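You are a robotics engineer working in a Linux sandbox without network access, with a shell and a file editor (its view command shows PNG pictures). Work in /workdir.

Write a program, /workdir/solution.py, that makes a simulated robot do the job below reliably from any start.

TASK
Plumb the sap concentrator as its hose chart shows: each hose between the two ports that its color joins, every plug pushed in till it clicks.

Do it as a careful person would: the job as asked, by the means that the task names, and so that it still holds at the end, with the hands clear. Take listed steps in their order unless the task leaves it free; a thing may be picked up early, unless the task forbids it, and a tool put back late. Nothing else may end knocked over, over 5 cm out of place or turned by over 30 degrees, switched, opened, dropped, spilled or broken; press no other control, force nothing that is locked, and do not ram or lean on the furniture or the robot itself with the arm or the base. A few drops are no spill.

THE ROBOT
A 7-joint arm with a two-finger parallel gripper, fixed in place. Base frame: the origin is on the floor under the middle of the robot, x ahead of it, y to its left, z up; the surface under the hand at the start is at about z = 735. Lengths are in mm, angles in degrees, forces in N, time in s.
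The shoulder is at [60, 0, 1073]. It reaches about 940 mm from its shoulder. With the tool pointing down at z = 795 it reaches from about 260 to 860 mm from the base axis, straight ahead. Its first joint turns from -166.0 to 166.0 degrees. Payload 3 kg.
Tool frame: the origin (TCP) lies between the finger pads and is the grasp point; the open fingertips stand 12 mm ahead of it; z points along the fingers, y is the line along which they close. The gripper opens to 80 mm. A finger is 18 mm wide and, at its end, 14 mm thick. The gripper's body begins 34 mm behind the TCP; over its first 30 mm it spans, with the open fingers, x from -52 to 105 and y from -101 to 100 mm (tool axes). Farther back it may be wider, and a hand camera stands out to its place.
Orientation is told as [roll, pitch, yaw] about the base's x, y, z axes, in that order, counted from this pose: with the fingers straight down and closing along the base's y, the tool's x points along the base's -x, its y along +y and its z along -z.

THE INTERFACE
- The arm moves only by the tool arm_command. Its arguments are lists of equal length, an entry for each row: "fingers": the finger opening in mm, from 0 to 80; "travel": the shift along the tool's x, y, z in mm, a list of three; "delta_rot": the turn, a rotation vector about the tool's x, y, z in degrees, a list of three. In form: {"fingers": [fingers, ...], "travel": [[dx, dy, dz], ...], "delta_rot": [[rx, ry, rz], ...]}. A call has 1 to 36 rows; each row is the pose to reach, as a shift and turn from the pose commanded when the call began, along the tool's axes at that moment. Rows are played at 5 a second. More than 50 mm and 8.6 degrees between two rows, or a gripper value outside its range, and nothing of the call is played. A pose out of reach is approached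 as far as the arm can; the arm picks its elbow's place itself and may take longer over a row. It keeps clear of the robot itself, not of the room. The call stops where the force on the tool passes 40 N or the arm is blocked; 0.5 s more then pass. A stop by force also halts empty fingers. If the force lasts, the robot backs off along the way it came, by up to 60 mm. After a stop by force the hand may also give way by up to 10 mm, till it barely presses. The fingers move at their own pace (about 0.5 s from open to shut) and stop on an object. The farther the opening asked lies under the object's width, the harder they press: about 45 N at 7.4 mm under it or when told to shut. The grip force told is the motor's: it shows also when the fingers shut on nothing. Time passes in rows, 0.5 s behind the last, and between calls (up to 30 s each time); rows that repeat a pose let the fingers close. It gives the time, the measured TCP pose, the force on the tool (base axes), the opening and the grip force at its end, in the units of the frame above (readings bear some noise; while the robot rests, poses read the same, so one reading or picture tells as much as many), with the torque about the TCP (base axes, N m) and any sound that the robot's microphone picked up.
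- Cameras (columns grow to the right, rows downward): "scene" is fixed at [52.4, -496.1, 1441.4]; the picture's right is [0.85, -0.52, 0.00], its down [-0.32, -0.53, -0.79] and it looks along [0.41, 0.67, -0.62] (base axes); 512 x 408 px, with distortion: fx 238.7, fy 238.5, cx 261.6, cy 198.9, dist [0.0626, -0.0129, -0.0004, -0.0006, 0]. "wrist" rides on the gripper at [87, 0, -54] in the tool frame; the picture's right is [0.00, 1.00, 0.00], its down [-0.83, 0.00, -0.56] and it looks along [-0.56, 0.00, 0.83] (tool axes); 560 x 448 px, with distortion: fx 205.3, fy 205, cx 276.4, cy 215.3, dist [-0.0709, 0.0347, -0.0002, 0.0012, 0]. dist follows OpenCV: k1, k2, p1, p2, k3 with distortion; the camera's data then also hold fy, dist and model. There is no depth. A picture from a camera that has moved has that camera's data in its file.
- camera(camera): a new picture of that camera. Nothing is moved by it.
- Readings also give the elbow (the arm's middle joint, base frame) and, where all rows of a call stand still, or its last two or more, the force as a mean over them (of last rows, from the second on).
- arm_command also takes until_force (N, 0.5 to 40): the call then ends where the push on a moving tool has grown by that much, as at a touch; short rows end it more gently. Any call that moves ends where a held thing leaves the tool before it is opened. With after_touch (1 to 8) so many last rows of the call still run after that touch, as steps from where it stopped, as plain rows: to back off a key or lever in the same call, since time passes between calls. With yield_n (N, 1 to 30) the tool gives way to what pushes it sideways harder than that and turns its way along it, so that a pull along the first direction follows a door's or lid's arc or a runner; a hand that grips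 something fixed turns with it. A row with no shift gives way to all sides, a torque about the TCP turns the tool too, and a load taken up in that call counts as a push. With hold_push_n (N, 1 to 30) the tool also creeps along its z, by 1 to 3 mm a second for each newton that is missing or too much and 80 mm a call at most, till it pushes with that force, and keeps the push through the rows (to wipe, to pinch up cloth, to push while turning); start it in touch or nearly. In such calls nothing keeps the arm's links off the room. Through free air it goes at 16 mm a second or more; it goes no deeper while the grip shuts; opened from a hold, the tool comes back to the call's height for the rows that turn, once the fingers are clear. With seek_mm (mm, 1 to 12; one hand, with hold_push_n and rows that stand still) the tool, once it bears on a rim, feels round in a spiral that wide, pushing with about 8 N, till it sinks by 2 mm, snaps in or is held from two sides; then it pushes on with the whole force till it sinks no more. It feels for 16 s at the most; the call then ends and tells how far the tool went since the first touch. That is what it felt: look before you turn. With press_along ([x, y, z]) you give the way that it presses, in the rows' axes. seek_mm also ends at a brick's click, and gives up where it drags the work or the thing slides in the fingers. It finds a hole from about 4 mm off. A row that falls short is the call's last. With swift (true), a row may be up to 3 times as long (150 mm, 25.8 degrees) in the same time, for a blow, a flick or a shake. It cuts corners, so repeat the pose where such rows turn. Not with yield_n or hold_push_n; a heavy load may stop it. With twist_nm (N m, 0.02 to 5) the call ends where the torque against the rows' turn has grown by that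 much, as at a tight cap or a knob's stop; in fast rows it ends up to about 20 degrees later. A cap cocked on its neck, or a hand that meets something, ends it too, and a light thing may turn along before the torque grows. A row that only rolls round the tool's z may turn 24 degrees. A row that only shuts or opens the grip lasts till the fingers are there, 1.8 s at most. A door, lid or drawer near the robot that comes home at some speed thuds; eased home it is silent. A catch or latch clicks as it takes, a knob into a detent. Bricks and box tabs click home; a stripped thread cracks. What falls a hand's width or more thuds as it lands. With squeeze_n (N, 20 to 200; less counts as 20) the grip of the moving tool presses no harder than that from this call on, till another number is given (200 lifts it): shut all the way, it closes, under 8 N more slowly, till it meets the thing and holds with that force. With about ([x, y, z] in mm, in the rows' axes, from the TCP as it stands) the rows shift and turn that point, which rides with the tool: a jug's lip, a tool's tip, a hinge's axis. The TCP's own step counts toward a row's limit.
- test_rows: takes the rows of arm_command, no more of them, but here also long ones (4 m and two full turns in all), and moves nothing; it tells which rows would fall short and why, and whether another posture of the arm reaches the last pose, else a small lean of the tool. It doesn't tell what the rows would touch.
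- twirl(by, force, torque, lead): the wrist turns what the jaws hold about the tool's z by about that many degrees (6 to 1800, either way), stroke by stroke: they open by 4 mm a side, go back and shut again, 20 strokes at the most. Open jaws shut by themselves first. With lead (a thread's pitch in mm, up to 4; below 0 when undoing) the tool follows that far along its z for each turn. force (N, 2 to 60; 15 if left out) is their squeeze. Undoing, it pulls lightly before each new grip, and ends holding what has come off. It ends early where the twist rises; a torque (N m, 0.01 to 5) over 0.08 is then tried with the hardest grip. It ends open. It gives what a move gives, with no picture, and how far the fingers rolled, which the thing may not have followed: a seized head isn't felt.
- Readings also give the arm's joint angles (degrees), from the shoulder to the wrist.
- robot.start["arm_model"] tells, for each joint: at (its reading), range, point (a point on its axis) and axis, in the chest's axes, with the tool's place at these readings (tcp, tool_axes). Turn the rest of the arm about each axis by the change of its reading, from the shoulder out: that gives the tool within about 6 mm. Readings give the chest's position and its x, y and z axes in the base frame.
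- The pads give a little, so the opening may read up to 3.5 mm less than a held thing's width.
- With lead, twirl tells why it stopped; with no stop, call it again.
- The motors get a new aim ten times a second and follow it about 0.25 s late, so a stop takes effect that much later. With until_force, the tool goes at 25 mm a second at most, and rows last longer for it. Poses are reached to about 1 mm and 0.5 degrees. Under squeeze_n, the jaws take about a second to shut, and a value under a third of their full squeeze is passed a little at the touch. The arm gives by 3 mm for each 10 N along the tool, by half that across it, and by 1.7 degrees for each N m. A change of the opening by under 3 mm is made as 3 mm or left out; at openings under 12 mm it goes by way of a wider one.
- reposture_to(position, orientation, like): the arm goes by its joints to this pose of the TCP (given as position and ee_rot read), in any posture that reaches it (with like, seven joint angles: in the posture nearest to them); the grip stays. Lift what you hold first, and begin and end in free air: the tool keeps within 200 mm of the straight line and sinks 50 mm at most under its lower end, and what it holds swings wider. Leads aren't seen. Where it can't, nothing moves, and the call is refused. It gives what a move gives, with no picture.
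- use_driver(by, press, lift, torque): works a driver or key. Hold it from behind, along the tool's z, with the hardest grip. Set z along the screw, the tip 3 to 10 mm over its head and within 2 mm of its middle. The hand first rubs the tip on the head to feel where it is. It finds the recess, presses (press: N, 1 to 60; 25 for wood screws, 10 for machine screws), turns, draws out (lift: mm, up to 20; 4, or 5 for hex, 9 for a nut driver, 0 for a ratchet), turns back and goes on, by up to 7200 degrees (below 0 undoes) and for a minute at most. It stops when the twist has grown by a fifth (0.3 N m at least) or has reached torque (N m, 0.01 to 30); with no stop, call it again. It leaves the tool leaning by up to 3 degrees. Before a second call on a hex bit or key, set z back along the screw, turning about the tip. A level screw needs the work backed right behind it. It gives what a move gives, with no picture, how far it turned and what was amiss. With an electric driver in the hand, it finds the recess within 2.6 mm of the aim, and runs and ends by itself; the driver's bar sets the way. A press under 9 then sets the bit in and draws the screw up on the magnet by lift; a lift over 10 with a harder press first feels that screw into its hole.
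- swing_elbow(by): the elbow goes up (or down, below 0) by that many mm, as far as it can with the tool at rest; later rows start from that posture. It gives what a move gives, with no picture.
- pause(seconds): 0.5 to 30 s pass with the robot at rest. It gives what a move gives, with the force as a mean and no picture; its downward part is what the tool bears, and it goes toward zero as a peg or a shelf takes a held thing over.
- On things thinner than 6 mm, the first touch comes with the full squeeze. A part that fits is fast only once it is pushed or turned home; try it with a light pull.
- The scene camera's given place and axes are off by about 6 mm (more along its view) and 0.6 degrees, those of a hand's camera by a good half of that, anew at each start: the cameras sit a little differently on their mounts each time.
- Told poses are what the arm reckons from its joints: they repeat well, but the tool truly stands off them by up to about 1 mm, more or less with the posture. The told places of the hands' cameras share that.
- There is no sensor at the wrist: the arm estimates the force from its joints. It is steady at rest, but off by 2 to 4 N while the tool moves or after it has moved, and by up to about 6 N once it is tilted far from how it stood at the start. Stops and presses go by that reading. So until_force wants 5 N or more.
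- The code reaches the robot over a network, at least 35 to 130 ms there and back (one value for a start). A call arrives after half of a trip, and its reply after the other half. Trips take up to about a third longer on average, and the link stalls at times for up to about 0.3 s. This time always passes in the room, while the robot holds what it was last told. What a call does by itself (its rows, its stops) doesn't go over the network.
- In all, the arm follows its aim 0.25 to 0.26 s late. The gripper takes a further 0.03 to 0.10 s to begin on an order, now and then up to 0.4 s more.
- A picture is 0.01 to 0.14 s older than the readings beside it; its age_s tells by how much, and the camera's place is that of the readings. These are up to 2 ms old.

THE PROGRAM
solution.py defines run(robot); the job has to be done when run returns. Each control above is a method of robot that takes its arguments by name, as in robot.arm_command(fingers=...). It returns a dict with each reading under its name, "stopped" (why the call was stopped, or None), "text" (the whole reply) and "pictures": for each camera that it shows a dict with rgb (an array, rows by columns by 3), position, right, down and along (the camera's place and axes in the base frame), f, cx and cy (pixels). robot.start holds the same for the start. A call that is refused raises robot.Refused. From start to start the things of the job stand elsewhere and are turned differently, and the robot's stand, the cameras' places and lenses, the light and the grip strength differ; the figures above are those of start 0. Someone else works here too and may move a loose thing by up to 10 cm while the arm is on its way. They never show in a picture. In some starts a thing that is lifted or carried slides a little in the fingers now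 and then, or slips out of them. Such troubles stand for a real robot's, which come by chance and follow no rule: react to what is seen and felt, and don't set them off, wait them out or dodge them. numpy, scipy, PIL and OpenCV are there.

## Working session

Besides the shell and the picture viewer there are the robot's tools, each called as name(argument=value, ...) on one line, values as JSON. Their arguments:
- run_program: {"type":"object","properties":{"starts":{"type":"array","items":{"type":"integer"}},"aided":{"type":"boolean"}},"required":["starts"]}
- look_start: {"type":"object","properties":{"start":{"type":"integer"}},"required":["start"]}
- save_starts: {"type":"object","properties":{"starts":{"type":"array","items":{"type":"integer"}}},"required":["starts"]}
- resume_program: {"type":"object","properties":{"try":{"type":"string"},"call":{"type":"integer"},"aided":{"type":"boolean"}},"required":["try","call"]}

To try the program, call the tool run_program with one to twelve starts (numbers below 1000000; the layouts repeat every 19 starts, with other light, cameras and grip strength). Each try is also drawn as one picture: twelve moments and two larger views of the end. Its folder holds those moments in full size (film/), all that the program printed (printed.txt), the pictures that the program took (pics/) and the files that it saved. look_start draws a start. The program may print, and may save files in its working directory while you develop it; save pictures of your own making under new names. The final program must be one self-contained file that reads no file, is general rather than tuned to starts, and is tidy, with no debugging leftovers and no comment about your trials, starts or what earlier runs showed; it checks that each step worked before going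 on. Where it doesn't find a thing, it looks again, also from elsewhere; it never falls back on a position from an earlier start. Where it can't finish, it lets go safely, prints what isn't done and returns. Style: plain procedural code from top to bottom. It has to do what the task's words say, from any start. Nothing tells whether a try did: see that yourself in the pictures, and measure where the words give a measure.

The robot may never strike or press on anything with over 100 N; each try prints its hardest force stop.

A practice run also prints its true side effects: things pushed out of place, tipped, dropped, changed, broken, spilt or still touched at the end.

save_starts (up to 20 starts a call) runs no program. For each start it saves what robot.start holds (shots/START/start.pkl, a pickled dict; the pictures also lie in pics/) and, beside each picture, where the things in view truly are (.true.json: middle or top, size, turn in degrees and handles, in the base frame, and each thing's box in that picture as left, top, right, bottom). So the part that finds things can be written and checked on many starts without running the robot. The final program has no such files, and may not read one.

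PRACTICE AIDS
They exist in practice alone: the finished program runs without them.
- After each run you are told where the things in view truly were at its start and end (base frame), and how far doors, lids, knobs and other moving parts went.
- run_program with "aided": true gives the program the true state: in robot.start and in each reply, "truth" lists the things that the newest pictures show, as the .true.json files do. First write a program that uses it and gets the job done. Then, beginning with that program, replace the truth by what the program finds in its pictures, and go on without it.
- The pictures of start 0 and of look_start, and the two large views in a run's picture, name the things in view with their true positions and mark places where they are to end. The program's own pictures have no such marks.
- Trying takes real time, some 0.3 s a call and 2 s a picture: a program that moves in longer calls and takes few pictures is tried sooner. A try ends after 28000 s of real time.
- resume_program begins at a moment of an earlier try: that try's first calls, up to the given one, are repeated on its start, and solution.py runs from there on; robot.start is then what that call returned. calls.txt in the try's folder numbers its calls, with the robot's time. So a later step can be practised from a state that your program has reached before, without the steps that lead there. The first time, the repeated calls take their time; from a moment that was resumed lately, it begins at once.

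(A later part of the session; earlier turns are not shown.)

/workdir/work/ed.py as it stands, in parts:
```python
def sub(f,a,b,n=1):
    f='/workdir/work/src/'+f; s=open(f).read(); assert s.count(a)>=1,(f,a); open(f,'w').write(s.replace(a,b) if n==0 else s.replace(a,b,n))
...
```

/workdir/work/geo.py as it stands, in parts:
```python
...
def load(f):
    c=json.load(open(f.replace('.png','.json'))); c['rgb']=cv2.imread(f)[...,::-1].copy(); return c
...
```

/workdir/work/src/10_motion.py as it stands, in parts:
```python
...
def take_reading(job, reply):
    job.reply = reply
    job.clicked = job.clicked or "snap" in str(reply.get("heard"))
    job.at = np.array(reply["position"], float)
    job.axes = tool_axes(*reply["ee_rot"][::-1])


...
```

```bash
cd /workdir/work; cat src/40_plugs.py src/50_survey.py
```

```text
# ---------------------------------------------------------------- seeing plugs

def top_of(plug):
    return plug.foot + plug.axes @ PLUG_BODY[1]


def tip_of(plug):
    return plug.foot - PIN_LENGTH * plug.axes[:, 2]


def ramp(value, low, high):
    return np.clip((value - low) / (high - low), 0, 1)


def shades(rgb):
    """Blueness, redness and brightness as logarithms, which shadows change little."""
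    red, green, blue = np.moveaxis(np.log(cv2.GaussianBlur(rgb.astype(np.float32), (0, 0), 0.6) + 4), -1, 0)
    return blue - (red + green) / 2, red - green, (red + green + blue) / 3


def tint(rgb, colour):
    """How surely each pixel has a colour, from 0 to 1."""
    blue, red, light = shades(rgb)
    tests = {"red": [ramp(red + 0.55 * blue, 0.1, 0.45), ramp(red, 0.2, 0.6)],
             "yellow": [ramp(-blue - 1.5 * red, 0.15, 0.6), ramp(red, -0.2, 0.0)],
             "green": [ramp(-red - 0.8 * blue, 0.18, 0.5), ramp(-red, 0.05, 0.3)],
             "blue": [ramp(blue, 0.03, 0.35), ramp(-red, 0.0, 0.15)],
             "white": [ramp(-np.abs(blue + 0.05), -0.4, -0.2), ramp(-np.abs(red), -0.2, -0.1), ramp(light, 3.6, 4.2)],
             "brass": [ramp(-blue, 0.45, 1.0), ramp(-blue - 1.5 * red, 0.1, 0.4), ramp(red, -0.1, 0.05)]}
    return np.min(tests[colour] + [ramp(light, 2.4, 3.0)], 0).astype(np.float32)


def evidence(view, colour):
    """Layers for fitting a part: its colour, then what has to change across its outline."""
    if colour not in view.layers:
        own = tint(view.rgb, colour)
        blue, red, light = shades(view.rgb)
        view.layers[colour] = np.dstack([own, blue / 0.25, red / 0.2, light / 0.9] if colour == "white" else [own, own])
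    return view.layers[colour]


def outline(eye, start, end, radius, ends):
    """Points on the silhouettes of cylinders, in pairs that face each other.

    Each comes with its outward normal, which is as long as the piece of outline that the point stands for.
    """
    length = np.linalg.norm(end[0] - start[0])
    axis, sight, count = (end - start) / length, (start + end) / 2 - eye, int(length / 4)
    sight /= np.linalg.norm(sight, axis=-1, keepdims=True)
    broadside = np.cross(axis, sight) + 1e-9
    side = broadside / np.linalg.norm(broadside, axis=-1, keepdims=True)
    onward = np.cross(sight, side)
    points = [start + (end - start) * (k + 0.5) / count + sign * radius * side
              for k in range(count) for sign in (1, -1)]
    normals = [broadside * length / count, -broadside * length / count] * count
    squash = 1.0 if ends == "round" else np.abs((axis * sight).sum(-1, keepdims=True))
    for cap, sign in {"flat": ((start, -1), (end, 1)), "round": ((end, 1),), "hidden": ()}[ends]:
        for angle in (15, 165, 45, 135, 75, 105):
            across, out, _ = heading(sign * angle)
            points.append(cap + radius * (across * side + out * squash * onward))
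            normals.append(radius * np.pi / 6 * (across * squash * side + out * onward))
    return np.stack(points, 1), np.stack(normals, 1)


def part_score(view, layers, feet, axes, part, margin):
    """How well a part of a plug shows in a view, for many poses at once."""
    start, end = feet + axes @ part[0], feet + axes @ part[1]
    points, normals = outline(view.place, start, end, *part[2:])
    weights = np.linalg.norm(normals, axis=-1)
    inner, outer = (sample(view, points + sign * margin * normals / weights[..., None], layers) for sign in (-1, 1))
    change = inner[..., 1:] - outer[..., 1:]
    edge = change[..., 0] if change.shape[-1] == 1 else np.tanh(1.5 * np.linalg.norm(change, axis=-1))
    core = sample(view, points / 2 + (start + end)[:, None] / 4, layers)[..., 0]
    support = inner[..., 0] * edge * (0.4 + 0.6 * core) * weights / weights.sum(1, keepdims=True)
    return 0.3 * support.sum(1) + 1.4 * np.minimum(support[:, ::2], support[:, 1::2]).sum(1)


def scorer(views, *parts):
    """A function that rates poses of a plug by how well parts of it, each with a colour and a weight, fit the views."""
    def score(feet, axes, margin):
        return sum(weight * part_score(view, evidence(view, colour), feet, axes, part, margin)
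                   for view in views for part, colour, weight in parts) / len(views)
    return score


def body_scorer(views, colour):
    return scorer(views, (PLUG_BODY, colour, 1.0))


def refine_plug(score, foot, axes, shift, spin, rounds=12, count=200):
    """Climb to the best pose nearby, where shifts and turns of about these sizes are to be expected."""
    random = np.random.default_rng(0)
    mean, spread = np.zeros(6), np.eye(6)

    def poses(tries):
        turned = turn(tries[:, 3:] * spin) @ axes
        return foot + 12 * (axes[:, 2] - turned[:, :, 2]) + tries[:, :3] * shift, turned

    for margin in np.linspace(2.6, 1.2, rounds):
        tries = random.multivariate_normal(mean, spread, count)
        scores = score(*poses(tries), margin) - 0.005 * (tries ** 2).sum(1)
        best = tries[np.argsort(-scores)[:count // 8]]
        spread = 0.3 * spread + 0.7 * (best - mean).T @ (best - mean) / len(best)
        mean = best.mean(0)
    feet, turned = poses(mean[None])
    return SimpleNamespace(foot=feet[0], axes=turned[0], score=float(score(feet, turned, 1.5)[0]))


def pin_mask(view):
    """Where brass shows. The yellow hose is too long for a pin."""
    brass = tint(view.rgb, "brass")
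    _, blobs, boxes, _ = cv2.connectedComponentsWithStats((brass > 0.4).astype(np.uint8))
    long = np.hypot(boxes[:, 2], boxes[:, 3]) > 45 * pixels_per_mm(view)
    return brass * ~cv2.dilate((long[blobs] & (blobs > 0)).astype(np.uint8), np.ones((5, 5))).astype(bool)


def pale_body_mask(view):
    """Where something white is about as thick as a plug."""
    sizes = [2 * round(radius * pixels_per_mm(view)) + 1 for radius in (5, 13)]
    discs = [cv2.getStructuringElement(cv2.MORPH_ELLIPSE, (size, size)) for size in sizes]
    thick, too_thick = (cv2.morphologyEx(shades(view.rgb)[2], cv2.MORPH_OPEN, disc) for disc in discs)
    return tint(view.rgb, "white") * ramp(thick - too_thick, 0.05, 0.4)


def landmarks(colour):
    """What gives a loose plug away, the surest first: how to mask it, how large it is and how high on the plug."""
    if colour == "white":
        return [SimpleNamespace(mask=pin_mask, size=2.7, level=-10.0),
                SimpleNamespace(mask=pale_body_mask, size=4.7, level=15.0)]
    return [SimpleNamespace(mask=lambda view: tint(view.rgb, colour), size=4.7, level=15.0)]


def likely_places(views, landmark, grid, taken, apart, count):
    """The places of a grid where the views agree best on a landmark, away from the plugs at `taken`."""
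    votes = []
    for view in views:
        blur = landmark.size * view.focal[0] / (view.place[2] - TABLE_Z)
        vote = sample(view, grid, cv2.GaussianBlur(landmark.mask(view), (0, 0), blur))
        votes.append(np.where(in_sight(view, grid), vote, np.nan).ravel())
    seen = np.isfinite(votes).sum(0)
    votes = np.nan_to_num(np.sort(votes, 0))
    agreement = (seen > 1) * (votes[0] + votes[1] + 2 * votes.sum(0) / np.maximum(seen, 1)) / 4
    places, chosen = grid.reshape(-1, 3), []
    for foot in taken:
        agreement[np.linalg.norm(places - foot - 15 * UP, axis=1) < 20] = 0
    while len(chosen) < count and agreement.max() > 0.1:
        chosen.append(places[agreement.argmax()])
        agreement[np.linalg.norm(places - chosen[-1], axis=1) < apart] = 0
    return chosen


def find_barb(views, colour, plug):
    """Turn a fitted plug about its own axis till its barb and the end of its hose fit too. Returns how well they do."""
    choices = plug.axes @ turn(np.outer(np.arange(0, 360, 3), UP))
    score = scorer(views, (PLUG_BARB, colour, 0.65), (HOSE_END, colour, 0.35))
    scores = gaussian_filter1d(score(np.tile(plug.foot, (len(choices), 1)), choices, 1.5), 1.5, mode="wrap")
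    plug.axes = choices[scores.argmax()]
    return scores.max()


def search_plug(views, colour, landmark, grid, taken):
    """The best pose of a plug anywhere on a grid of places, however it lies, or None."""
    score = scorer(views, (PLUG_BODY, colour, 0.6), (PLUG_PIN, "brass", 0.4))
    anchor = landmark.level * UP
    turns = Rotation.random(500, random_state=0).as_matrix()
    starts, rough = [], []
    for place in likely_places(views, landmark, grid, taken, 5, 50):
        scores = score(place - turns @ anchor, turns, 3.0)
        starts += [(scores[k], place - turns[k] @ anchor, turns[k]) for k in np.argsort(-scores)[:2]]
    for _, foot, axes in sorted(starts, key=lambda start: -start[0])[:16]:
        plug = refine_plug(score, foot, axes, (3, 3, 3), (12, 12, 12), rounds=6)
        end_for_end = refine_plug(score, top_of(plug), plug.axes * [-1, 1, -1], (2, 2, 2), (6, 6, 6), rounds=3)
        rough += [plug, end_for_end]
    rough.sort(key=lambda plug: -plug.score)
    found = [refine_plug(score, plug.foot, plug.axes, (2, 2, 2), (8, 8, 8)) for plug in rough[:6]]
    return max(found, key=lambda plug: plug.score + 0.25 * find_barb(views, colour, plug), default=None)


# ---------------------------------------------------------------- the chart and the hose rest

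def read_chart(view, panel):
    """The two ports of each colour, from the dots on the chart's dark band, or None."""
    step = 2.0
    upward = np.cos(np.radians(CHART_LEAN)) * UP + np.sin(np.radians(CHART_LEAN)) * panel.v
    grid = plane_grid(on_panel(panel, 0, *CHART_ROW), panel.u, upward, 340, 60, step)
    light = sample(view, grid, shades(view.rgb)[2])
    bright = ramp(light - np.percentile(light, 85), -0.7, -0.15)
    dots = np.array([sample(view, grid, tint(view.rgb, colour)) * (bright if colour == "white" else 1)
                     for colour in COLOURS] + [bright], np.float32)
    dots = np.array([cv2.GaussianBlur(layer, (0, 0), 1.5) for layer in dots])
    beside = (np.roll(dots[-1], 11, 1) + np.roll(dots[-1], -11, 1)) / 2
    best = (-np.inf, None)
    for scale in np.arange(0.84, 1.04, 0.01):
        shifts = np.rint(scale * PORT_U / step).astype(int)
        row = np.array([np.roll(dots[:-1] - beside, -shift, 2) for shift in shifts])
        score = np.sort(row, 0)[-2:].sum((0, 1)) + row.max(1).sum(0)
        if score.max() > best[0]:
            best = (score.max(), row[(..., *np.unravel_index(score.argmax(), score.shape))])
    wiring = {colour: np.flatnonzero(best[1].argmax(1) == k).tolist() for k, colour in enumerate(COLOURS)}
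    return wiring if all(len(ports) == 2 for ports in wiring.values()) and best[1].max(1).min() > 0 else None


def find_rest(views, panel):
    """The wooden bar that holds the plugs, or None."""
    step = 2.0
    length, width = np.rint(np.array(REST_SIZE) / step).astype(int)
    bar = np.pad(np.ones((width + 2, length), np.float32), 10)
    bar = bar / bar.sum() - (1 - bar) / (1 - bar).sum()
    middle = on_panel(panel, 0, 70, -PANEL_HEIGHT / 2)
    grid = plane_grid(middle, panel.u, panel.v, 500, 240, step)
    seen = np.array([in_sight(view, grid) for view in views])
    redness = np.array([sample(view, grid, shades(view.rgb)[1]) for view in views])
    redness = np.where(redness > 0.55, 0.15, np.clip(redness, 0, 0.35))
    redness = ((redness * seen).sum(0) / np.maximum(seen.sum(0), 1)).astype(np.float32)
    centre = np.array(redness.shape[::-1]) // 2
    best = (0.0, None, None)
    for skew in np.arange(-30, 30.1, 0.5):
        turned = cv2.warpAffine(redness, cv2.getRotationMatrix2D(centre.tolist(), skew, 1), redness.shape[::-1])
        _, score, _, corner = cv2.minMaxLoc(cv2.matchTemplate(turned, bar, cv2.TM_CCORR))
        if score > best[0]:
            best = (score, step * (corner + (np.array(bar.shape[::-1]) - 1) / 2 - centre), panel.yaw + skew)
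    score, offset, yaw = best
    if score < 0.08:
        return None
    u, v = heading(yaw), heading(yaw + 90)
    middle = middle + offset[0] * u + offset[1] * v + PANEL_HEIGHT / 2 * UP
    return SimpleNamespace(middle=middle, yaw=yaw, u=u, v=v)


def plugs_in_rest(views, rest):
    """The plugs that stand in the rest's slots. Their pattern also tells best where the rest ends."""
    step, reach = 2.0, 60
    grid = plane_grid(rest.middle, rest.u, rest.v, SLOT_U[-1] + step * reach, 4, step)
    feet, line = grid.reshape(-1, 3), grid[len(grid) // 2]
    axes = np.tile(turn(rest.yaw * UP), (len(feet), 1, 1))
    weights = np.array([in_sight(view, feet + 15 * UP) / np.linalg.norm(feet - view.place, axis=1) ** 4
                        for view in views])
    scores = np.array([[body_scorer([view], colour)(feet, axes, 3.5) for view in views] for colour in COLOURS])
    scores = (scores * weights).sum(1) / np.maximum(weights.sum(0), 1e-15)
    scores = scores.reshape(len(COLOURS), *grid.shape[:2]).max(1)
    slots = np.rint((SLOT_U - SLOT_U[0]) / step).astype(int)
    shift = max(range(2 * reach + 1), key=lambda k: scores[:, slots + k].max(0).sum() - 0.002 * abs(k - reach))
    rest.middle = line[slots + shift].mean(0)
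    scores = cv2.dilate(scores, np.ones((1, 5)))
    return [SimpleNamespace(colour=COLOURS[scores[:, k].argmax()], foot=line[k], score=scores[:, k].max())
            for k in slots + shift if scores[:, k].max() > 0.33]


def empty_ports(views, panel):
    """The ports whose whole ring and open hole show in some view."""
    return [k for k, port in enumerate(panel.ports) if any(find_ring(view, port, 4) is not None for view in views)]
```

```bash
cd /workdir/work; cat src/60_hand.py
```

```text
# ---------------------------------------------------------------- picking and plugging

def height(job, place):
    return place[2] - job.panel.middle[2]


def at_height(job, place, level):
    return np.r_[place[:2], job.panel.middle[2] + level]


def square_to_panel(job, yaw=0.0, pitch=0.0):
    return tool_axes(job.panel.yaw + 90 + yaw, pitch)


def in_panel_frame(job, places):
    offset = places - job.panel.middle
    return offset @ job.panel.u, offset @ job.panel.v


def usual_barb(job):
    return job.panel.yaw + 90 + job.way * HOSE_SLANT


def open_ports(job, colour):
    return [port for port in job.wiring[colour] if port not in job.connected]


def open_colours(job):
    return [colour for colour in COLOURS if open_ports(job, colour)]


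def port_at(job, place):
    distances = np.linalg.norm(job.panel.ports - place, axis=1)
    return int(distances.argmin()) if distances.min() < 10 else None


def holds_plug(job):
    return job.fingers == 0 and 12.5 < job.reply["width"] < 20


def guard(job):
    """A held plug is carried gently, in case its hose catches on something."""
    return {"until_force": 18} if holds_plug(job) else {}


def rise(job):
    if height(job, job.at) > TRAVEL_HEIGHT - 8:
        return True
    return move(job, at_height(job, job.at, TRAVEL_HEIGHT), step=25, within=5, **guard(job))


def travel(job, to, axes, fingers=None):
    """Cross over everything on the table, the wrist turning the way that it can. Returns False if that failed."""
    if not rise(job):
        return False
    swing = yaw_change((job.aim, job.aim_axes), (to, axes))
    halfway = (job.aim + to) / 2, tool_axes(bearing(-job.aim_axes[:, 0]) + swing / 2)
    if abs(swing) > 150 and not move(job, *halfway, fingers, within=10, **guard(job)):
        return False
    return move(job, to, axes, fingers, **guard(job))


def let_go(job):
    stand(job, 3, OPENING)
    reset_aim(job)
    move(job, job.at - 35 * job.axes[:, 2], step=20, within=8)


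def put_down(job):
    """Lay a plug that found no hole on the panel, and open the fingers."""
    if holds_plug(job):
        u = np.clip(in_panel_frame(job, job.at)[0], PORT_U[0], PORT_U[-1])
        travel(job, on_panel(job.panel, u, LANDING_V, TRAVEL_HEIGHT), job.aim_axes)
        move(job, at_height(job, job.at, 15), step=10, until_force=7)
    let_go(job)


def look_from_above(job, place):
    """A picture with the camera over a place, the hand staying short of the pipes behind."""
    back = min(75.0, 170 - in_panel_frame(job, place)[1])
    travel(job, at_height(job, place + back * job.panel.v, TRAVEL_HEIGHT + 10), square_to_panel(job), OPENING)
    return look(job)


def fit_in_hole(views, colour, plug):
    """The pose of a plug in or on a hole. It counts as seated unless a raised pose fits clearly better."""
    score = body_scorer(views, colour)
    seated = refine_plug(score, plug.foot, plug.axes, (2, 2, 0.3), (1, 1, 0), rounds=8)
    fits = [refine_plug(score, plug.foot + lift * UP, plug.axes, (3, 3, 3), (4, 4, 0), rounds=8) for lift in (10, 17)]
    raised = max(fits, key=lambda fit: fit.score)
    return raised if raised.foot[2] > plug.foot[2] + 7 and raised.score > seated.score + 0.05 else seated


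def visible_share(view, colour, plug):
    """How much of a plug's top shows in its own colour."""
    top = plane_grid(top_of(plug), heading(0), heading(90), 5, 5, 1.0)
    return (sample(view, top, tint(view.rgb, colour)) > 0.3).mean()


def approach_standing(job, colour, hole):
    """Measure a plug that stands in a hole and hover over it. Returns its pose, or None if it isn't there."""
    above = look_from_above(job, hole)
    plug = refine_plug(body_scorer([above], colour), hole, np.eye(3), (5, 5, 0.3), (1.5, 1.5, 0))
    share = visible_share(above, colour, plug)
    job.note(f"above {plug.score:.2f} {share:.2f}", share < 0.9)
    if share < (0.2 if port_at(job, hole) is None else 0.9) or plug.score < 0.2 * share:
        return None
    find_barb([above], colour, plug)
    travel(job, at_height(job, plug.foot, TRAVEL_HEIGHT - 5), upright_grasp(plug))
    if share < 0.9:
        job.snagged = True
        return plug
    aslant = look(job)
    plug = fit_in_hole([above, aslant], colour, plug)
    return plug if body_scorer([aslant], colour)(plug.foot[None], plug.axes[None], 2.0)[0] > 0.15 else None


def upright_axes(plug):
    return turn((bearing(plug.axes[:, 1]) - 90) * UP)


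def upright_grasp(plug):
    """The tool's axes for taking an upright plug by the flats beside its barb."""
    axes = upright_axes(plug) @ HOLD
    return axes if abs(wrist_angle(plug.foot, axes)) < WRIST_LIMIT else turn(180 * UP) @ axes


def brush_off(job, top):
    """Sweep the shut fingers in just above a plug's top, so that no hose is left lying on it."""
    over, aside = top + 14.5 * UP, 30 * heading(usual_barb(job) - 90 * job.way)
    move(job, over + aside, fingers=3, within=0.6, until_force=12)
    move(job, over, within=0.6, until_force=12)
    stand(job, 3, OPENING)


def grip(job, to, axes, aside=np.zeros(3)):
    """Slide the open fingers down to a pose, at last in from aside, and shut them. Returns whether they hold a plug."""
    lead = min(35.0, np.linalg.norm(job.at - to))
    move(job, to + aside - lead * axes[:, 2], axes, OPENING, step=20, within=0.6, until_force=15)
    if not move(job, to + aside, axes, step=15, within=1.5, until_force=9) and np.linalg.norm(job.at - to - aside) > 4:
        return False
    if aside.any():
        stand(job, 3, AJAR)
        move(job, job.aim - aside, until_force=9)
    stand(job, 4, 0)
    return holds_plug(job)


def draw_out(job):
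    """Lift a held plug out of its hole, giving way sideways so that its pin doesn't bind."""
    drawn = move(job, job.at - 26 * job.axes[:, 2], step=9, within=12, yield_n=2)
    reset_aim(job)
    return drawn and holds_plug(job)


def pick(job, colour, hole):
    """Take a standing plug out of a hole. Returns how it sits in the fingers (tool frame), or None."""
    job.standing = [plug for plug in job.standing if np.linalg.norm(plug.foot - hole) > 1]
    plug = approach_standing(job, colour, hole)
    if plug is None:
        job.note("not there", True)
        job.misses.append(hole)
        return None
    axes = upright_grasp(plug)
    job.note(f"pick {colour} s{plug.score:.2f} yaw {wrap(bearing(plug.axes[:, 1]) - 90 - job.panel.yaw):.0f} h{height(job, plug.foot):.0f}", height(job, plug.foot) > 2)
    if job.snagged:
        brush_off(job, top_of(plug))
        job.snagged = False
    if grip(job, plug.foot + GRIP_HEIGHT * plug.axes[:, 2], axes):
        hold = SimpleNamespace(foot=(job.at[2] - plug.foot[2]) * UP, axes=axes.T @ upright_axes(plug), sure=True)
        if draw_out(job):
            return hold
    job.note("pick failed", True)
    job.misses.append(hole)
    let_go(job)
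    return None


def plug_in_hand(job, colour, hold):
    """How the held plug sits in the fingers now. A picture doesn't tell how deep: that stays as given."""
    score = scorer([look(job)], (HELD_BODY, colour, 0.6), (HELD_PIN, "brass", 0.4))
    return refine_plug(lambda feet, axes, margin: score(job.at + feet @ job.axes.T, job.axes @ axes, margin),
                       hold.foot, hold.axes, (4, 1.5, 0), (0.5, 2 if hold.sure else 7, 0))


def slant_of(axes):
    """How far the pin of a plug with these axes in the tool frame points off the fingers, toward the camera."""
    return np.degrees(np.arctan2(-axes[0, 2], -axes[2, 2]))


def pin_depth(job, hold):
    """How far the held plug's pin reaches below the top of the panel and the rest."""
    return -height(job, job.at + job.axes @ tip_of(hold))


def feel_depth(job, hold, spot, axes):
    """Touch a spot on the panel or the rest with the pin, and so correct how far the plug stands out of the fingers."""
    touch = spot - axes @ tip_of(hold)
    free = move(job, touch + 22 * UP, axes, step=20, until_force=9)
    if not (free and follow(job, straight(job, touch - 12 * UP, axes, 1.5), until_force=6)):
        hold.foot = hold.foot - pin_depth(job, hold) * UP
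    rise(job)


def downward(job):
    return (job.aim_axes.T @ -UP).tolist()


def find_hole(job, colour, hold, hole, axes):
    """Carry the held plug to a hole and feel its pin in. Returns whether it went in."""
    job.clicked = False
    if not travel(job, at_height(job, hole, TRAVEL_HEIGHT), axes):
        job.note("snag", True)
        return False
    for side in (13, -13, 13, -13):
        if holds_plug(job) and not hold.sure:
            feel_depth(job, hold, hole + side * axes[:, 1], axes)
        if not holds_plug(job):
            break
        seen = plug_in_hand(job, colour, hold)
        job.note_held(colour, seen, hold.foot)
        slant = slant_of(seen.axes)
        plumb_axes = axes @ turn([0, -np.clip(slant - np.clip(slant, -4, 4), -12, 12), 0])
        touch = hole - plumb_axes @ tip_of(seen)
        move(job, touch + 20 * UP, plumb_axes, step=20, within=0.5)
        if move(job, touch + 3 * UP, step=10, within=0.5, until_force=7) and holds_plug(job):
            stand(job, 2, hold_push_n=10 if port_at(job, hole) is None else 30, seek_mm=4, press_along=downward(job))
            if job.clicked or pin_depth(job, seen) > PIN_LENGTH + 8:
                return job.clicked
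            if "it sank" in job.reply["text"] or pin_depth(job, seen) > 4:
                return True
        job.note("missed", True)
        hold.sure = False
        reset_aim(job)
        rise(job)
    job.note("lost", True)
    return False


def rock_in(job):
    """Push on while circling the plug's top a little, which frees a pin that binds."""
    arm, poses = height(job, job.at) + 4, []
    for tilt in [2.0 * heading(angle) for angle in range(0, 1080, 45)] + [np.zeros(3)]:
        axes = job.axes @ turn(tilt)
        poses.append((job.at + arm * (job.axes[:, 2] - axes[:, 2]), axes))
    follow(job, poses, hold_push_n=30, yield_n=2, press_along=downward(job))
    reset_aim(job)


def push_home(job):
    """Push a plug whose pin is in its port till it clicks and sinks no more. Returns whether it clicked."""
    for harder in (False, False, True):
        cut_short = "passed its limit" in job.reply["text"]
        if (job.clicked and not cut_short) or not holds_plug(job):
            break
        if harder:
            follow(job, straight(job, job.aim - 18 * UP, job.aim_axes, 1.5))
        else:
            rock_in(job)
    return job.clicked


def plug_in(job, colour, hold, hole, axes):
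    """Set the held plug into a slot, or push it home in a port, and let go. Returns False if its pin didn't get in."""
    if not find_hole(job, colour, hold, hole, axes):
        return False
    port = port_at(job, hole)
    if port is not None and push_home(job):
        job.connected.add(port)
    job.note(f"port {port} {job.clicked} d{pin_depth(job, hold):.1f}", not job.clicked and port is not None)
    let_go(job)
    return True
```

```bash
cd /workdir/work; cat src/70_loose.py src/80_job.py; cat final.py
```

```text
# ---------------------------------------------------------------- plugs that lie about

def box_of_places(job, middle, half_u, half_v, step):
    return np.vstack([plane_grid(at_height(job, middle, level), job.panel.u, job.panel.v, half_u, half_v, step)
                      for level in np.arange(4 - PANEL_HEIGHT, 30, step)])


def within_bounds(job, place, level):
    """The nearest place at that height where the hand stays clear of what stands around the work area."""
    u, v = in_panel_frame(job, place)
    return on_panel(job.panel, np.clip(u, -430, 430), np.clip(v, -120, 165), level)


def examine(job, colour, landmark, place):
    """The pose of a loose plug near a place, from three close pictures, or None."""
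    views = []
    for u, v in ((-60, 65), (60, 65), (0, -5)):
        lookout = within_bounds(job, place + u * job.panel.u + v * job.panel.v, TRAVEL_HEIGHT)
        travel(job, lookout, square_to_panel(job), 80)
        views.append(look(job))
    plug = search_plug(views, colour, landmark, box_of_places(job, place, 50, 50, 2.5), standing_plugs(job))
    return plug if plug and plug.score > 0.27 else None


def find_loose(job, colour, near):
    """Look all round a place for plugs that stand in no hole, and measure one after the other."""
    views = []
    for u, v in ((-170, 100), (-170, -30), (0, -30), (170, -30), (170, 100), (0, 100)):
        u = np.clip(u + in_panel_frame(job, near)[0], -340, 340)
        travel(job, on_panel(job.panel, u, v, 170), square_to_panel(job, pitch=12), 80)
        views.append(look(job))
    grid = box_of_places(job, on_panel(job.panel, 0, 15, 0), 500, 215, 4.0)
    for landmark in landmarks(colour):
        places = likely_places(views, landmark, grid, standing_plugs(job), 45, 12)
        for place in [place for place in places if np.linalg.norm(place - near) < HOSE_LENGTH][:4]:
            plug = examine(job, colour, landmark, place)
            job.note(f"loose {colour} {desc(job, plug)}", True)
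            if plug:
                yield plug


def standing_plugs(job):
    return [plug.foot for plug in job.standing] + [job.panel.ports[port] for port in job.connected]


def headroom(job, points):
    """How far the lowest of some points stays above the table and the things on it."""
    u, v = in_panel_frame(job, points)
    along, across = (points - job.rest.middle) @ job.rest.u, (points - job.rest.middle) @ job.rest.v
    u = np.abs(u)
    tops = [20 * ((u > 347) & (u < 373) & (v > -37)), 20 * ((u < 373) & (v > -37) & (v < -11)),
            26 * ((u < 373) & (v > 205)), 250 * ((u < 373) & (v > 245)), 26 * ((u < 298) & (v > -71) & (v < 22)),
            26 * ((np.abs(along) < REST_SIZE[0] / 2 + 4) & (np.abs(across) < REST_SIZE[1] / 2 + 3))]
    tops += [57 * (np.linalg.norm((points - foot)[:, :2], axis=1) < 15) for foot in standing_plugs(job)]
    return (points[:, 2] - (job.panel.middle[2] - PANEL_HEIGHT) - np.max(tops, 0)).min()


def hand_points(opening):
    """The underside of the open fingers, the gripper's body and its camera, in the tool frame."""
    x, y = np.eye(3)[:2]
    faces = [plane_grid(np.array([0, side * (opening / 2 + 7), 12]), x, y, 9, 7, 2.3) for side in (-1, 1)]
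    faces += [plane_grid(np.array([0, side * (opening / 2 + 11), -8]), x, y, 10, 10, 5) for side in (-1, 1)]
    faces += [plane_grid(np.array([0, 0, -34]), x, y, 52, 101, 6.5),
              plane_grid(np.array([79, 0, -34]), x, y, 26, 45, 6.5)]
    return np.vstack([face.reshape(-1, 3) for face in faces])


def hand_fits(job, place, axes, opening=OPENING, margin=0.5):
    return abs(wrist_angle(place, axes)) < WRIST_LIMIT and headroom(job, place + hand_points(opening) @ axes.T) > margin


def pinches(job, plug):
    """Tool poses that have room to take a loose plug by two flats, the most promising first.

    Beside the barb the fingers take the whole body; on other flats they pinch the end above the barb.
    """
    options = []
    for yaw, pitch, roll in product(range(0, 360, 6), (0, 12, -12, 24, -24), (0, 7, -7, 14, -14)):
        axes = tool_axes(yaw, pitch, roll)
        flat = 45 * round(bearing(axes[:, 1] @ plug.axes) / 45)
        normal = plug.axes @ heading(flat)
        held = axes.T @ turn(np.degrees(np.cross(normal, axes[:, 1]))) @ plug.axes
        misfit = np.degrees(np.arccos(min(normal @ axes[:, 1], 1.0)))
        slant = slant_of(held)
        if misfit < 20 and abs(slant) < 100 and all(axes[:, 0] @ failed[:, 0] < 0.95 for failed in job.failed_pinches):
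            cost = 1.5 * misfit + 0.4 * abs(slant) + 0.2 * abs(pitch) + 0.8 * abs(roll) + 15 * bool(flat % 180)
            options.append((cost, axes, held, slant, flat % 180 == 0))
    for cost, axes, held, slant, deep in sorted(options, key=lambda option: option[0])[:80]:
        along = GRIP_HEIGHT if deep else 24.0
        for depth in np.arange(0.0 if deep else 5.5, 8.1, 1.25):
            pivot = np.array([0.0 if deep else 4.0 * np.clip(slant / 45, -1, 1), 0.0, depth])
            place = plug.foot + along * plug.axes[:, 2] - axes @ pivot
            if hand_fits(job, place, axes):
                aside = np.zeros(3) if deep else 5.0 * plug.axes[:, 2] * [1, 1, 0]
                yield SimpleNamespace(cost=cost + depth, place=place, axes=axes, slant=slant, pivot=pivot, along=along,
                                      barb=turn([0, -slant, 0]) @ held[:, 1], aside=aside)
                break


def pivot_pose(job, pinch, wall, part, gap=0.0):
    """The tool's pose partway through righting a plug: its tip stays on a wall while its top swings over it."""
    u, v, edge, inward = wall
    inward, side = heading(job.panel.yaw + inward), np.sign(pinch.slant)
    lean = np.clip(abs(pinch.slant) - 50, 0, 20 if side > 0 else 30)
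    tilt = np.radians(np.interp(part, [0, 0.7], [abs(pinch.slant) - lean, 0 if side > 0 else -3]))
    axes = turn(lean * min(1, 2 - 2 * part) * np.cross(UP, inward)) @ tool_axes(bearing(-side * inward))
    tip = on_panel(job.panel, u, v, edge - 7) - (PLUG_PIN[2] + gap) * inward
    return tip + (pinch.along - PLUG_PIN[1][2]) * (np.cos(tilt) * UP - np.sin(tilt) * inward) - axes @ pinch.pivot, axes


def hose_in_the_way(job, hole, barb, places):
    """How much a hose that leaves a hole in this direction would run over other places."""
    course = hole + np.array([reach * unit(barb + bend * job.panel.v)
                              for reach, bend in zip(range(15, 125, 5), np.linspace(0, 0.4, 22))])
    gaps = [np.linalg.norm(course - place, axis=1).min() for place in places if np.linalg.norm(place - hole) > 10]
    return sum(4 * max(28 - gap, 0) for gap in gaps)


def port_pose(job, port, barb, start):
    """The cost and the tool's axes of the best way to turn a hose at a port. The last hose need only twist little."""
    places = list(job.panel.ports) + [plug.foot for plug in job.standing]
    neatness = 0.3 if len(open_colours(job)) > 1 else 0.03
    options = []
    for off in range(-180, 180, 4):
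        axes = tool_axes(usual_barb(job) + off - bearing(TOOL_DOWN @ barb))
        if abs(wrist_angle(port, axes)) < WRIST_LIMIT:
            twist = abs(yaw_change(start, (port, axes)))
            cost = neatness * abs(off) + 0.1 * twist + max(twist - 110, 0)
            options.append((cost + hose_in_the_way(job, port, axes @ barb, places), axes))
    return min(options, key=lambda option: option[0])


def plan_righting(job, plug, port, partner):
    """The best pinch for a loose plug, and the wall to right it on if need be. Both are None if no pinch has room."""
    plans = []
    for pinch in pinches(job, plug):
        start = pinch.place, pinch.axes
        cost, pinch.at_port = port_pose(job, port, pinch.barb, start)
        if abs(pinch.slant) <= 12:
            plans.append((pinch.cost + cost, pinch, None))
            continue
        for wall in WALLS:
            place, axes = pivot_pose(job, pinch, wall, 0.0)
            twist = max(abs(yaw_change(start, (place, axes))), abs(yaw_change((place, axes), (port, pinch.at_port))))
            span = np.linalg.norm(place + 60 * axes @ pinch.barb - partner - 35 * job.panel.v)
            strain = 0.2 * twist + max(twist - 110, 0) + 0.5 * max(span - 140, 0)
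            detour = 20 + 0.1 * np.linalg.norm(place - pinch.place)
            plans.append((pinch.cost + cost + strain + detour, pinch, wall))
    for _, pinch, wall in sorted(plans, key=lambda plan: plan[0]):
        if wall is None or all(hand_fits(job, *pivot_pose(job, pinch, wall, part), 18, 3) for part in (0.0, 0.4, 1.0)):
            job.note(f"plan {_:.0f} pinch {pinch.cost:.0f} slant {pinch.slant:.0f} {pinch.pivot} {pinch.along} wall {wall}", True)
            return pinch, wall
    return None, None


def pivot_upright(job, pinch, wall):
    """Turn a pinched plug pin down in the fingers by pushing its tip against a wall."""
    place, axes = pivot_pose(job, pinch, wall, 0.0, gap=10)
    arrived = travel(job, at_height(job, place, TRAVEL_HEIGHT), axes)
    if arrived and holds_plug(job) and move(job, place, step=15, within=1, until_force=12):
        follow(job, [pivot_pose(job, pinch, wall, part) for part in np.r_[np.linspace(0, 1, 24), 1]], until_force=25)
        move(job, *pivot_pose(job, pinch, wall, 1.0, gap=10))
    rise(job)


def pinched_at(pinch, slant):
    """How a pinched plug sits in the fingers when its pin slants that much."""
    axes = turn([0, slant, 0]) @ np.column_stack([np.cross(pinch.barb, -UP), pinch.barb, -UP])
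    return SimpleNamespace(foot=pinch.pivot - pinch.along * axes[:, 2], axes=axes, sure=False)


def allow_for_shove(job, colour, pinch):
    """The fingers may have shoved the plug along before they shut. It then pivots about a point nearer to its top."""
    planned = pinched_at(pinch, pinch.slant)
    shove = np.clip(plug_in_hand(job, colour, planned).foot[0] - planned.foot[0], -2, 8)
    job.note(f"shove {shove:.1f}", shove > 3)
    pinch.pivot, pinch.along = pinch.pivot - shove / 2 * planned.axes[:, 2], pinch.along + shove / 2


def pick_loose(job, colour, pinch, wall):
    """Take up a loose plug and bring it about upright. Returns how it sits in the fingers, or None."""
    travel(job, at_height(job, pinch.place, TRAVEL_HEIGHT), pinch.axes, OPENING)
    if not grip(job, pinch.place, pinch.axes, pinch.aside):
        job.note("pinch failed", True)
        job.failed_pinches.append(pinch.axes)
        let_go(job)
        return None
    if pinch.aside.any() and pinch.slant > 30:
        allow_for_shove(job, colour, pinch)
    if wall:
        pivot_upright(job, pinch, wall)
    return pinched_at(pinch, 0 if wall else pinch.slant)


def plan_landing(job, holes, reach, barb):
    """The hole and the tool's axes for a held plug with which its hose's loose end, at `reach`, lies on the panel."""
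    options = []
    for hole, yaw in product(holes, range(0, 360, 6)):
        axes = tool_axes(yaw)
        if abs(wrist_angle(hole, axes)) < WRIST_LIMIT:
            landing = hole + axes @ reach
            u, v = in_panel_frame(job, landing)
            crowding = sum(max(60 - np.linalg.norm(landing - foot), 0) for foot in standing_plugs(job))
            cost = (0.04 * ((v - LANDING_V) ** 2 + max(abs(u) - 245, 0) ** 2) + crowding
                    + hose_in_the_way(job, hole, axes @ barb, standing_plugs(job))
                    + 0.2 * abs(yaw_change((job.at, job.axes), (hole, axes))) + 20 * (port_at(job, hole) is None))
            options.append((cost, hole, axes))
    return min(options, key=lambda option: option[0])[1:]


def lay_on_panel(job, colour, hole, loose):
    """Lift a hose by the plug in a hole and set that down again so that the loose end comes to lie on the panel."""
    hold = pick(job, colour, hole)
    if hold is None:
        return
    job.connected.discard(port_at(job, hole))
    reach, barb = job.axes.T @ (0.93 * (loose.foot - hole) * [1, 1, 0]), hold.axes[:, 1]
    travel(job, at_height(job, hole, 300), job.aim_axes)
    hole, axes = plan_landing(job, [hole] + [job.panel.ports[port] for port in open_ports(job, colour)], reach, barb)
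    job.note(f"lay {uvh(job, hole)} barb {wrap(bearing(axes @ barb) - job.panel.yaw):.0f} -> {uvh(job, hole + axes @ reach)}")
    hanging = axes @ (55 * unit(reach) + 55 * barb)
    for level in (300, 170):
        travel(job, at_height(job, hole + axes @ reach - hanging, level), axes)
    if not plug_in(job, colour, hold, hole, axes):
        put_down(job)


# ---------------------------------------------------------------- the job

def find_panel(job):
    """Find the port row and calibrate the hand camera on it. Returns the pictures taken, or None."""
    views, ruled_out = [rough_view(picture) for picture in job.robot.start["pictures"].values()], []
    for side in (200, -200, 0, 0):
        job.panel = guess_panel(views, ruled_out)
        ruled_out.append(job.panel)
        repose(job, *LOOKOUTS[0])
        row = find_port_row(look(job), job.panel)
        if row is None:
            repose(job, side, -40, 330, 0, 10)
            views = [rough_view(job.robot.camera(camera=name)["pictures"][name]) for name in ("wrist", "scene")]
            row = find_port_row(views[0], job.panel)
        if row:
            job.panel = row
            pictures = tour(job)
            if calibrate(job, pictures):
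                job.gains = white_balance([view_of(picture, job.mount) for picture in pictures], job.panel)
                return pictures
            ruled_out.pop()
    return None


def tour(job):
    pictures = []
    rise(job)
    for u, v, level, yaw, pitch in LOOKOUTS:
        travel(job, on_panel(job.panel, u, v, level), square_to_panel(job, yaw, pitch), 80)
        pictures.append(look(job).picture)
    return pictures


def find_wiring(job):
    wiring = None
    for pose in CHART_VIEWS:
        repose(job, *pose)
        wiring = read_chart(look(job), job.panel)
        if wiring:
            break
    repose(job, *LOOKOUTS[0])
    return wiring


def take_stock(job, pictures):
    """Note where the rest is, which plugs stand in it and which ports are empty.

    A slot that twice gave no plug is passed over, so that the plug is then sought all round.
    """
    views = [view_of(picture, job.mount, job.gains) for picture in pictures]
    job.rest = find_rest(views, job.panel) or job.rest
    plugs = plugs_in_rest(views, job.rest) if job.rest else []
    job.standing = [plug for plug in plugs if sum(np.linalg.norm(plug.foot - hole) < 10 for hole in job.misses) < 2]
    job.empty = empty_ports(views, job.panel)
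    job.connected -= set(job.empty)
    job.note("stock " + "".join(p.colour[0] for p in job.standing) + f" {job.empty}")


def next_move(job, plugs, ports):
    """The standing plug to take next and its port: hoses don't cross themselves and are stretched least."""
    if len(ports) == 1:
        return max(plugs, key=lambda plug: plug.score).foot, ports[0]
    left, *_, right = sorted((plug.foot for plug in plugs), key=lambda foot: foot @ job.panel.u)
    if np.linalg.norm(right - job.panel.ports[ports[0]]) < np.linalg.norm(left - job.panel.ports[ports[1]]):
        return left, ports[0]
    return right, ports[1]


def connect_standing(job, colour, hole, port):
    """Bring a plug from a hole into a port, or else put it back. Returns whether it clicked."""
    hold = pick(job, colour, hole)
    if hold is None:
        return False
    taken = job.aim_axes
    _, axes = port_pose(job, job.panel.ports[port], hold.axes[:, 1], (job.at, taken))
    if not plug_in(job, colour, hold, job.panel.ports[port], axes):
        job.snagged = holds_plug(job)
        if not (job.snagged and plug_in(job, colour, hold, hole, taken)):
            put_down(job)
    return port in job.connected


def connect_loose(job, colour, partner):
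    """Bring a plug that stands in no hole into a port. `partner` is the hole of the hose's other plug, or None."""
    ports = job.panel.ports[open_ports(job, colour)]
    anchor = ports[0] if partner is None else partner
    for plug in find_loose(job, colour, anchor):
        port = min(ports, key=lambda port: np.linalg.norm(port - plug.foot))
        pinch, wall = plan_righting(job, plug, port, anchor)
        if pinch:
            hold = pick_loose(job, colour, pinch, wall)
            if hold and not plug_in(job, colour, hold, port, pinch.at_port):
                put_down(job)
            return
        if partner is not None:
            lay_on_panel(job, colour, partner, plug)
            break
    job.failed_pinches.clear()


def connect(job, colour):
    """Bring one more plug of a colour into its port. After anything unusual, look everything over anew."""
    ports = open_ports(job, colour)
    standing = [plug for plug in job.standing if plug.colour == colour]
    if len(standing) >= len(ports):
        if connect_standing(job, colour, *next_move(job, standing, ports)):
            return
    elif not any(connect_standing(job, colour, job.panel.ports[port], port) for port in ports if port not in job.empty):
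        holes = [plug.foot for plug in standing]
        holes += [job.panel.ports[port] for port in job.wiring[colour] if port in job.connected]
        connect_loose(job, colour, holes[0] if holes else None)
    take_stock(job, tour(job))


def plan_order(job):
    """Work along the row toward a hose with a loose plug. It goes last, as its loops may cover other ports."""
    place = {colour: PORT_U[ports].mean() for colour, ports in job.wiring.items()}
    loose = [colour for colour in COLOURS if sum(plug.colour == colour for plug in job.standing) < 2]
    job.way = -1 if loose and max(place[colour] for colour in loose) < 0 else 1
    return sorted(COLOURS, key=lambda colour: (colour in loose, job.way * place[colour]))


def plumb(job):
    """Do the job. Returns what isn't done, or None."""
    pictures = find_panel(job)
    if pictures is None:
        return "the port panel wasn't found"
    take_stock(job, pictures)
    if job.rest is None:
        take_stock(job, tour(job))
    job.wiring = find_wiring(job)
    job.note(f"{job.wiring and sum(job.wiring.values(), [])}", str(job.wiring and sum(job.wiring.values(), [])) != "[0, 2, 1, 3, 4, 6, 5, 8, 7, 9]")
    if job.rest is None or job.wiring is None:
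        return "the hose rest wasn't found" if job.wiring else "the chart couldn't be read"
    order = plan_order(job)
    for _ in range(3):
        for colour in order:
            for _ in range(8):
                if open_ports(job, colour):
                    connect(job, colour)
        job.misses.clear()
        take_stock(job, tour(job))
        if not open_colours(job):
            return None
    return "these hoses aren't plugged in at both ends: " + ", ".join(open_colours(job))


def run(robot):
    job = SimpleNamespace(robot=robot, mount=np.zeros(6), gains=np.ones(3), fingers=80.0, clicked=False,
                          panel=None, rest=None, wiring=None, way=1, standing=[], empty=[], connected=set(),
                          misses=[], failed_pinches=[], snagged=False)
    dev(job)
    take_reading(job, robot.start)
    reset_aim(job)
    undone = plumb(job)
    travel(job, on_panel(job.panel, 0, 30, 240), square_to_panel(job, 0, 20), 80)
    print(f"Not done: {undone}." if undone else "All ten plugs have clicked into their ports.")
"""Build the clean solution.py from src (dev lines stripped) and list unused names."""
import glob,re,ast,sys
src=''.join(open(f).read() for f in sorted(glob.glob('/workdir/work/src/*.py')))
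lines=[l for l in src.split('\n') if not re.match(r'\s*(job\.note(_held)?\(|job\.dbg\(|dev\(job\))',l)]
text='\n'.join(lines)
text=re.sub(r'\n*\n# -{20,} (.*)\n+',lambda m:'\n\n\n# '+'-'*64+' '+m.group(1)+'\n\n',text).rstrip('\n')+'\n'
tree=ast.parse(text)
names=[n.id for n in ast.walk(tree) if isinstance(n,ast.Name) and isinstance(n.ctx,ast.Load)]
for n in tree.body:
    tops=[n.name] if isinstance(n,ast.FunctionDef) else [t.id for t in getattr(n,'targets',[])] if isinstance(n,ast.Assign) else [a.asname or a.name for a in n.names] if isinstance(n,(ast.Import,ast.ImportFrom)) else []
    for t in tops:
        if t not in names and t!='run': print('unused',t)
    if isinstance(n,ast.FunctionDef):
        loads={m.id for m in ast.walk(n) if isinstance(m,ast.Name) and isinstance(m.ctx,ast.Load)}
        stores={m.id for m in ast.walk(n) if isinstance(m,ast.Name) and isinstance(m.ctx,ast.Store)}|{a.arg for a in n.args.args}
        if stores-loads-{'_'}: print('unused local',n.name,stores-loads-{'_'})
import builtins
defined={m.id for m in ast.walk(tree) if isinstance(m,ast.Name) and isinstance(m.ctx,ast.Store)}|{m.name for m in ast.walk(tree) if isinstance(m,ast.FunctionDef)}|{m.arg for m in ast.walk(tree) if isinstance(m,ast.arg)}|{a.asname or a.name for m in ast.walk(tree) if isinstance(m,(ast.Import,ast.ImportFrom)) for a in m.names}|set(dir(builtins))
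print('undefined',set(names)-defined,'lines',text.count('\n'),'longest',max(map(len,text.split('\n'))))
open(sys.argv[1] if len(sys.argv)>1 else '/workdir/solution.py','w').write(text)
```

```bash
cd /workdir/work; cat ed.py; python3 - <<'E'
import pickle,glob,collections
c=collections.Counter()
for f in sorted(glob.glob('/workdir/runs/03[34]_start*/log.pkl')):
    for m,kw,r in pickle.load(open(f,'rb')):
        if isinstance(r,dict) and r.get('stopped'): 
            import re
            c[re.sub(r'[-\d.]+','#',str(r['stopped']))[:150]]+=1
for k,v in c.most_common(): print(v,k)
E
```

```text
def sub(f,a,b,n=1):
    f='/workdir/work/src/'+f; s=open(f).read(); assert s.count(a)>=1,(f,a); open(f,'w').write(s.replace(a,b) if n==0 else s.replace(a,b,n))
def cut(f,a,b,new):
    f='/workdir/work/src/'+f; s=open(f).read(); i=s.index(a); j=s.index(b,i) if b else len(s); open(f,'w').write(s[:i]+new+s[j:])
139 stopped in row #: it sank and bears again, or is held from two sides; the commanded pose is now the measured one
7 stopped in row #: the force on the tool changed by as much as was asked; the commanded pose now lies on the row's line, as far along as the tool got
3 stopped in row #: the held thing left the tool; the commanded pose is now the measured one
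2 stopped in row #: the force on the tool passed its limit at # N (the readings are from after the stop); the commanded pose is now the measured one
```

```bash
cd /workdir/work; python3 - <<'E'
from ed import sub
sub('60_hand.py','raised.foot[2] > plug.foot[2] + 7 and','raised.foot[2] > plug.foot[2] + 9 and')
sub('10_motion.py','''    job.reply = reply
''','''    if "left the tool" in str(reply.get("stopped")):
        print("A plug has slipped out of the fingers.")
    job.reply = reply
''')
E
python3 final.py; cp -r src bak/src_045; cp ../solution.py bak/final_045.py; grep -n "note\|dev(" ../solution.py; python3 -c "
for s in range(1000,1024): print(s, s%19, end=' | ')"
```

```text
undefined set() lines 1245 longest 120
1000 12 | 1001 13 | 1002 14 | 1003 15 | 1004 16 | 1005 17 | 1006 18 | 1007 0 | 1008 1 | 1009 2 | 1010 3 | 1011 4 | 1012 5 | 1013 6 | 1014 7 | 1015 8 | 1016 9 | 1017 10 | 1018 11 | 1019 12 | 1020 13 | 1021 14 | 1022 15 | 1023 16 | 
```

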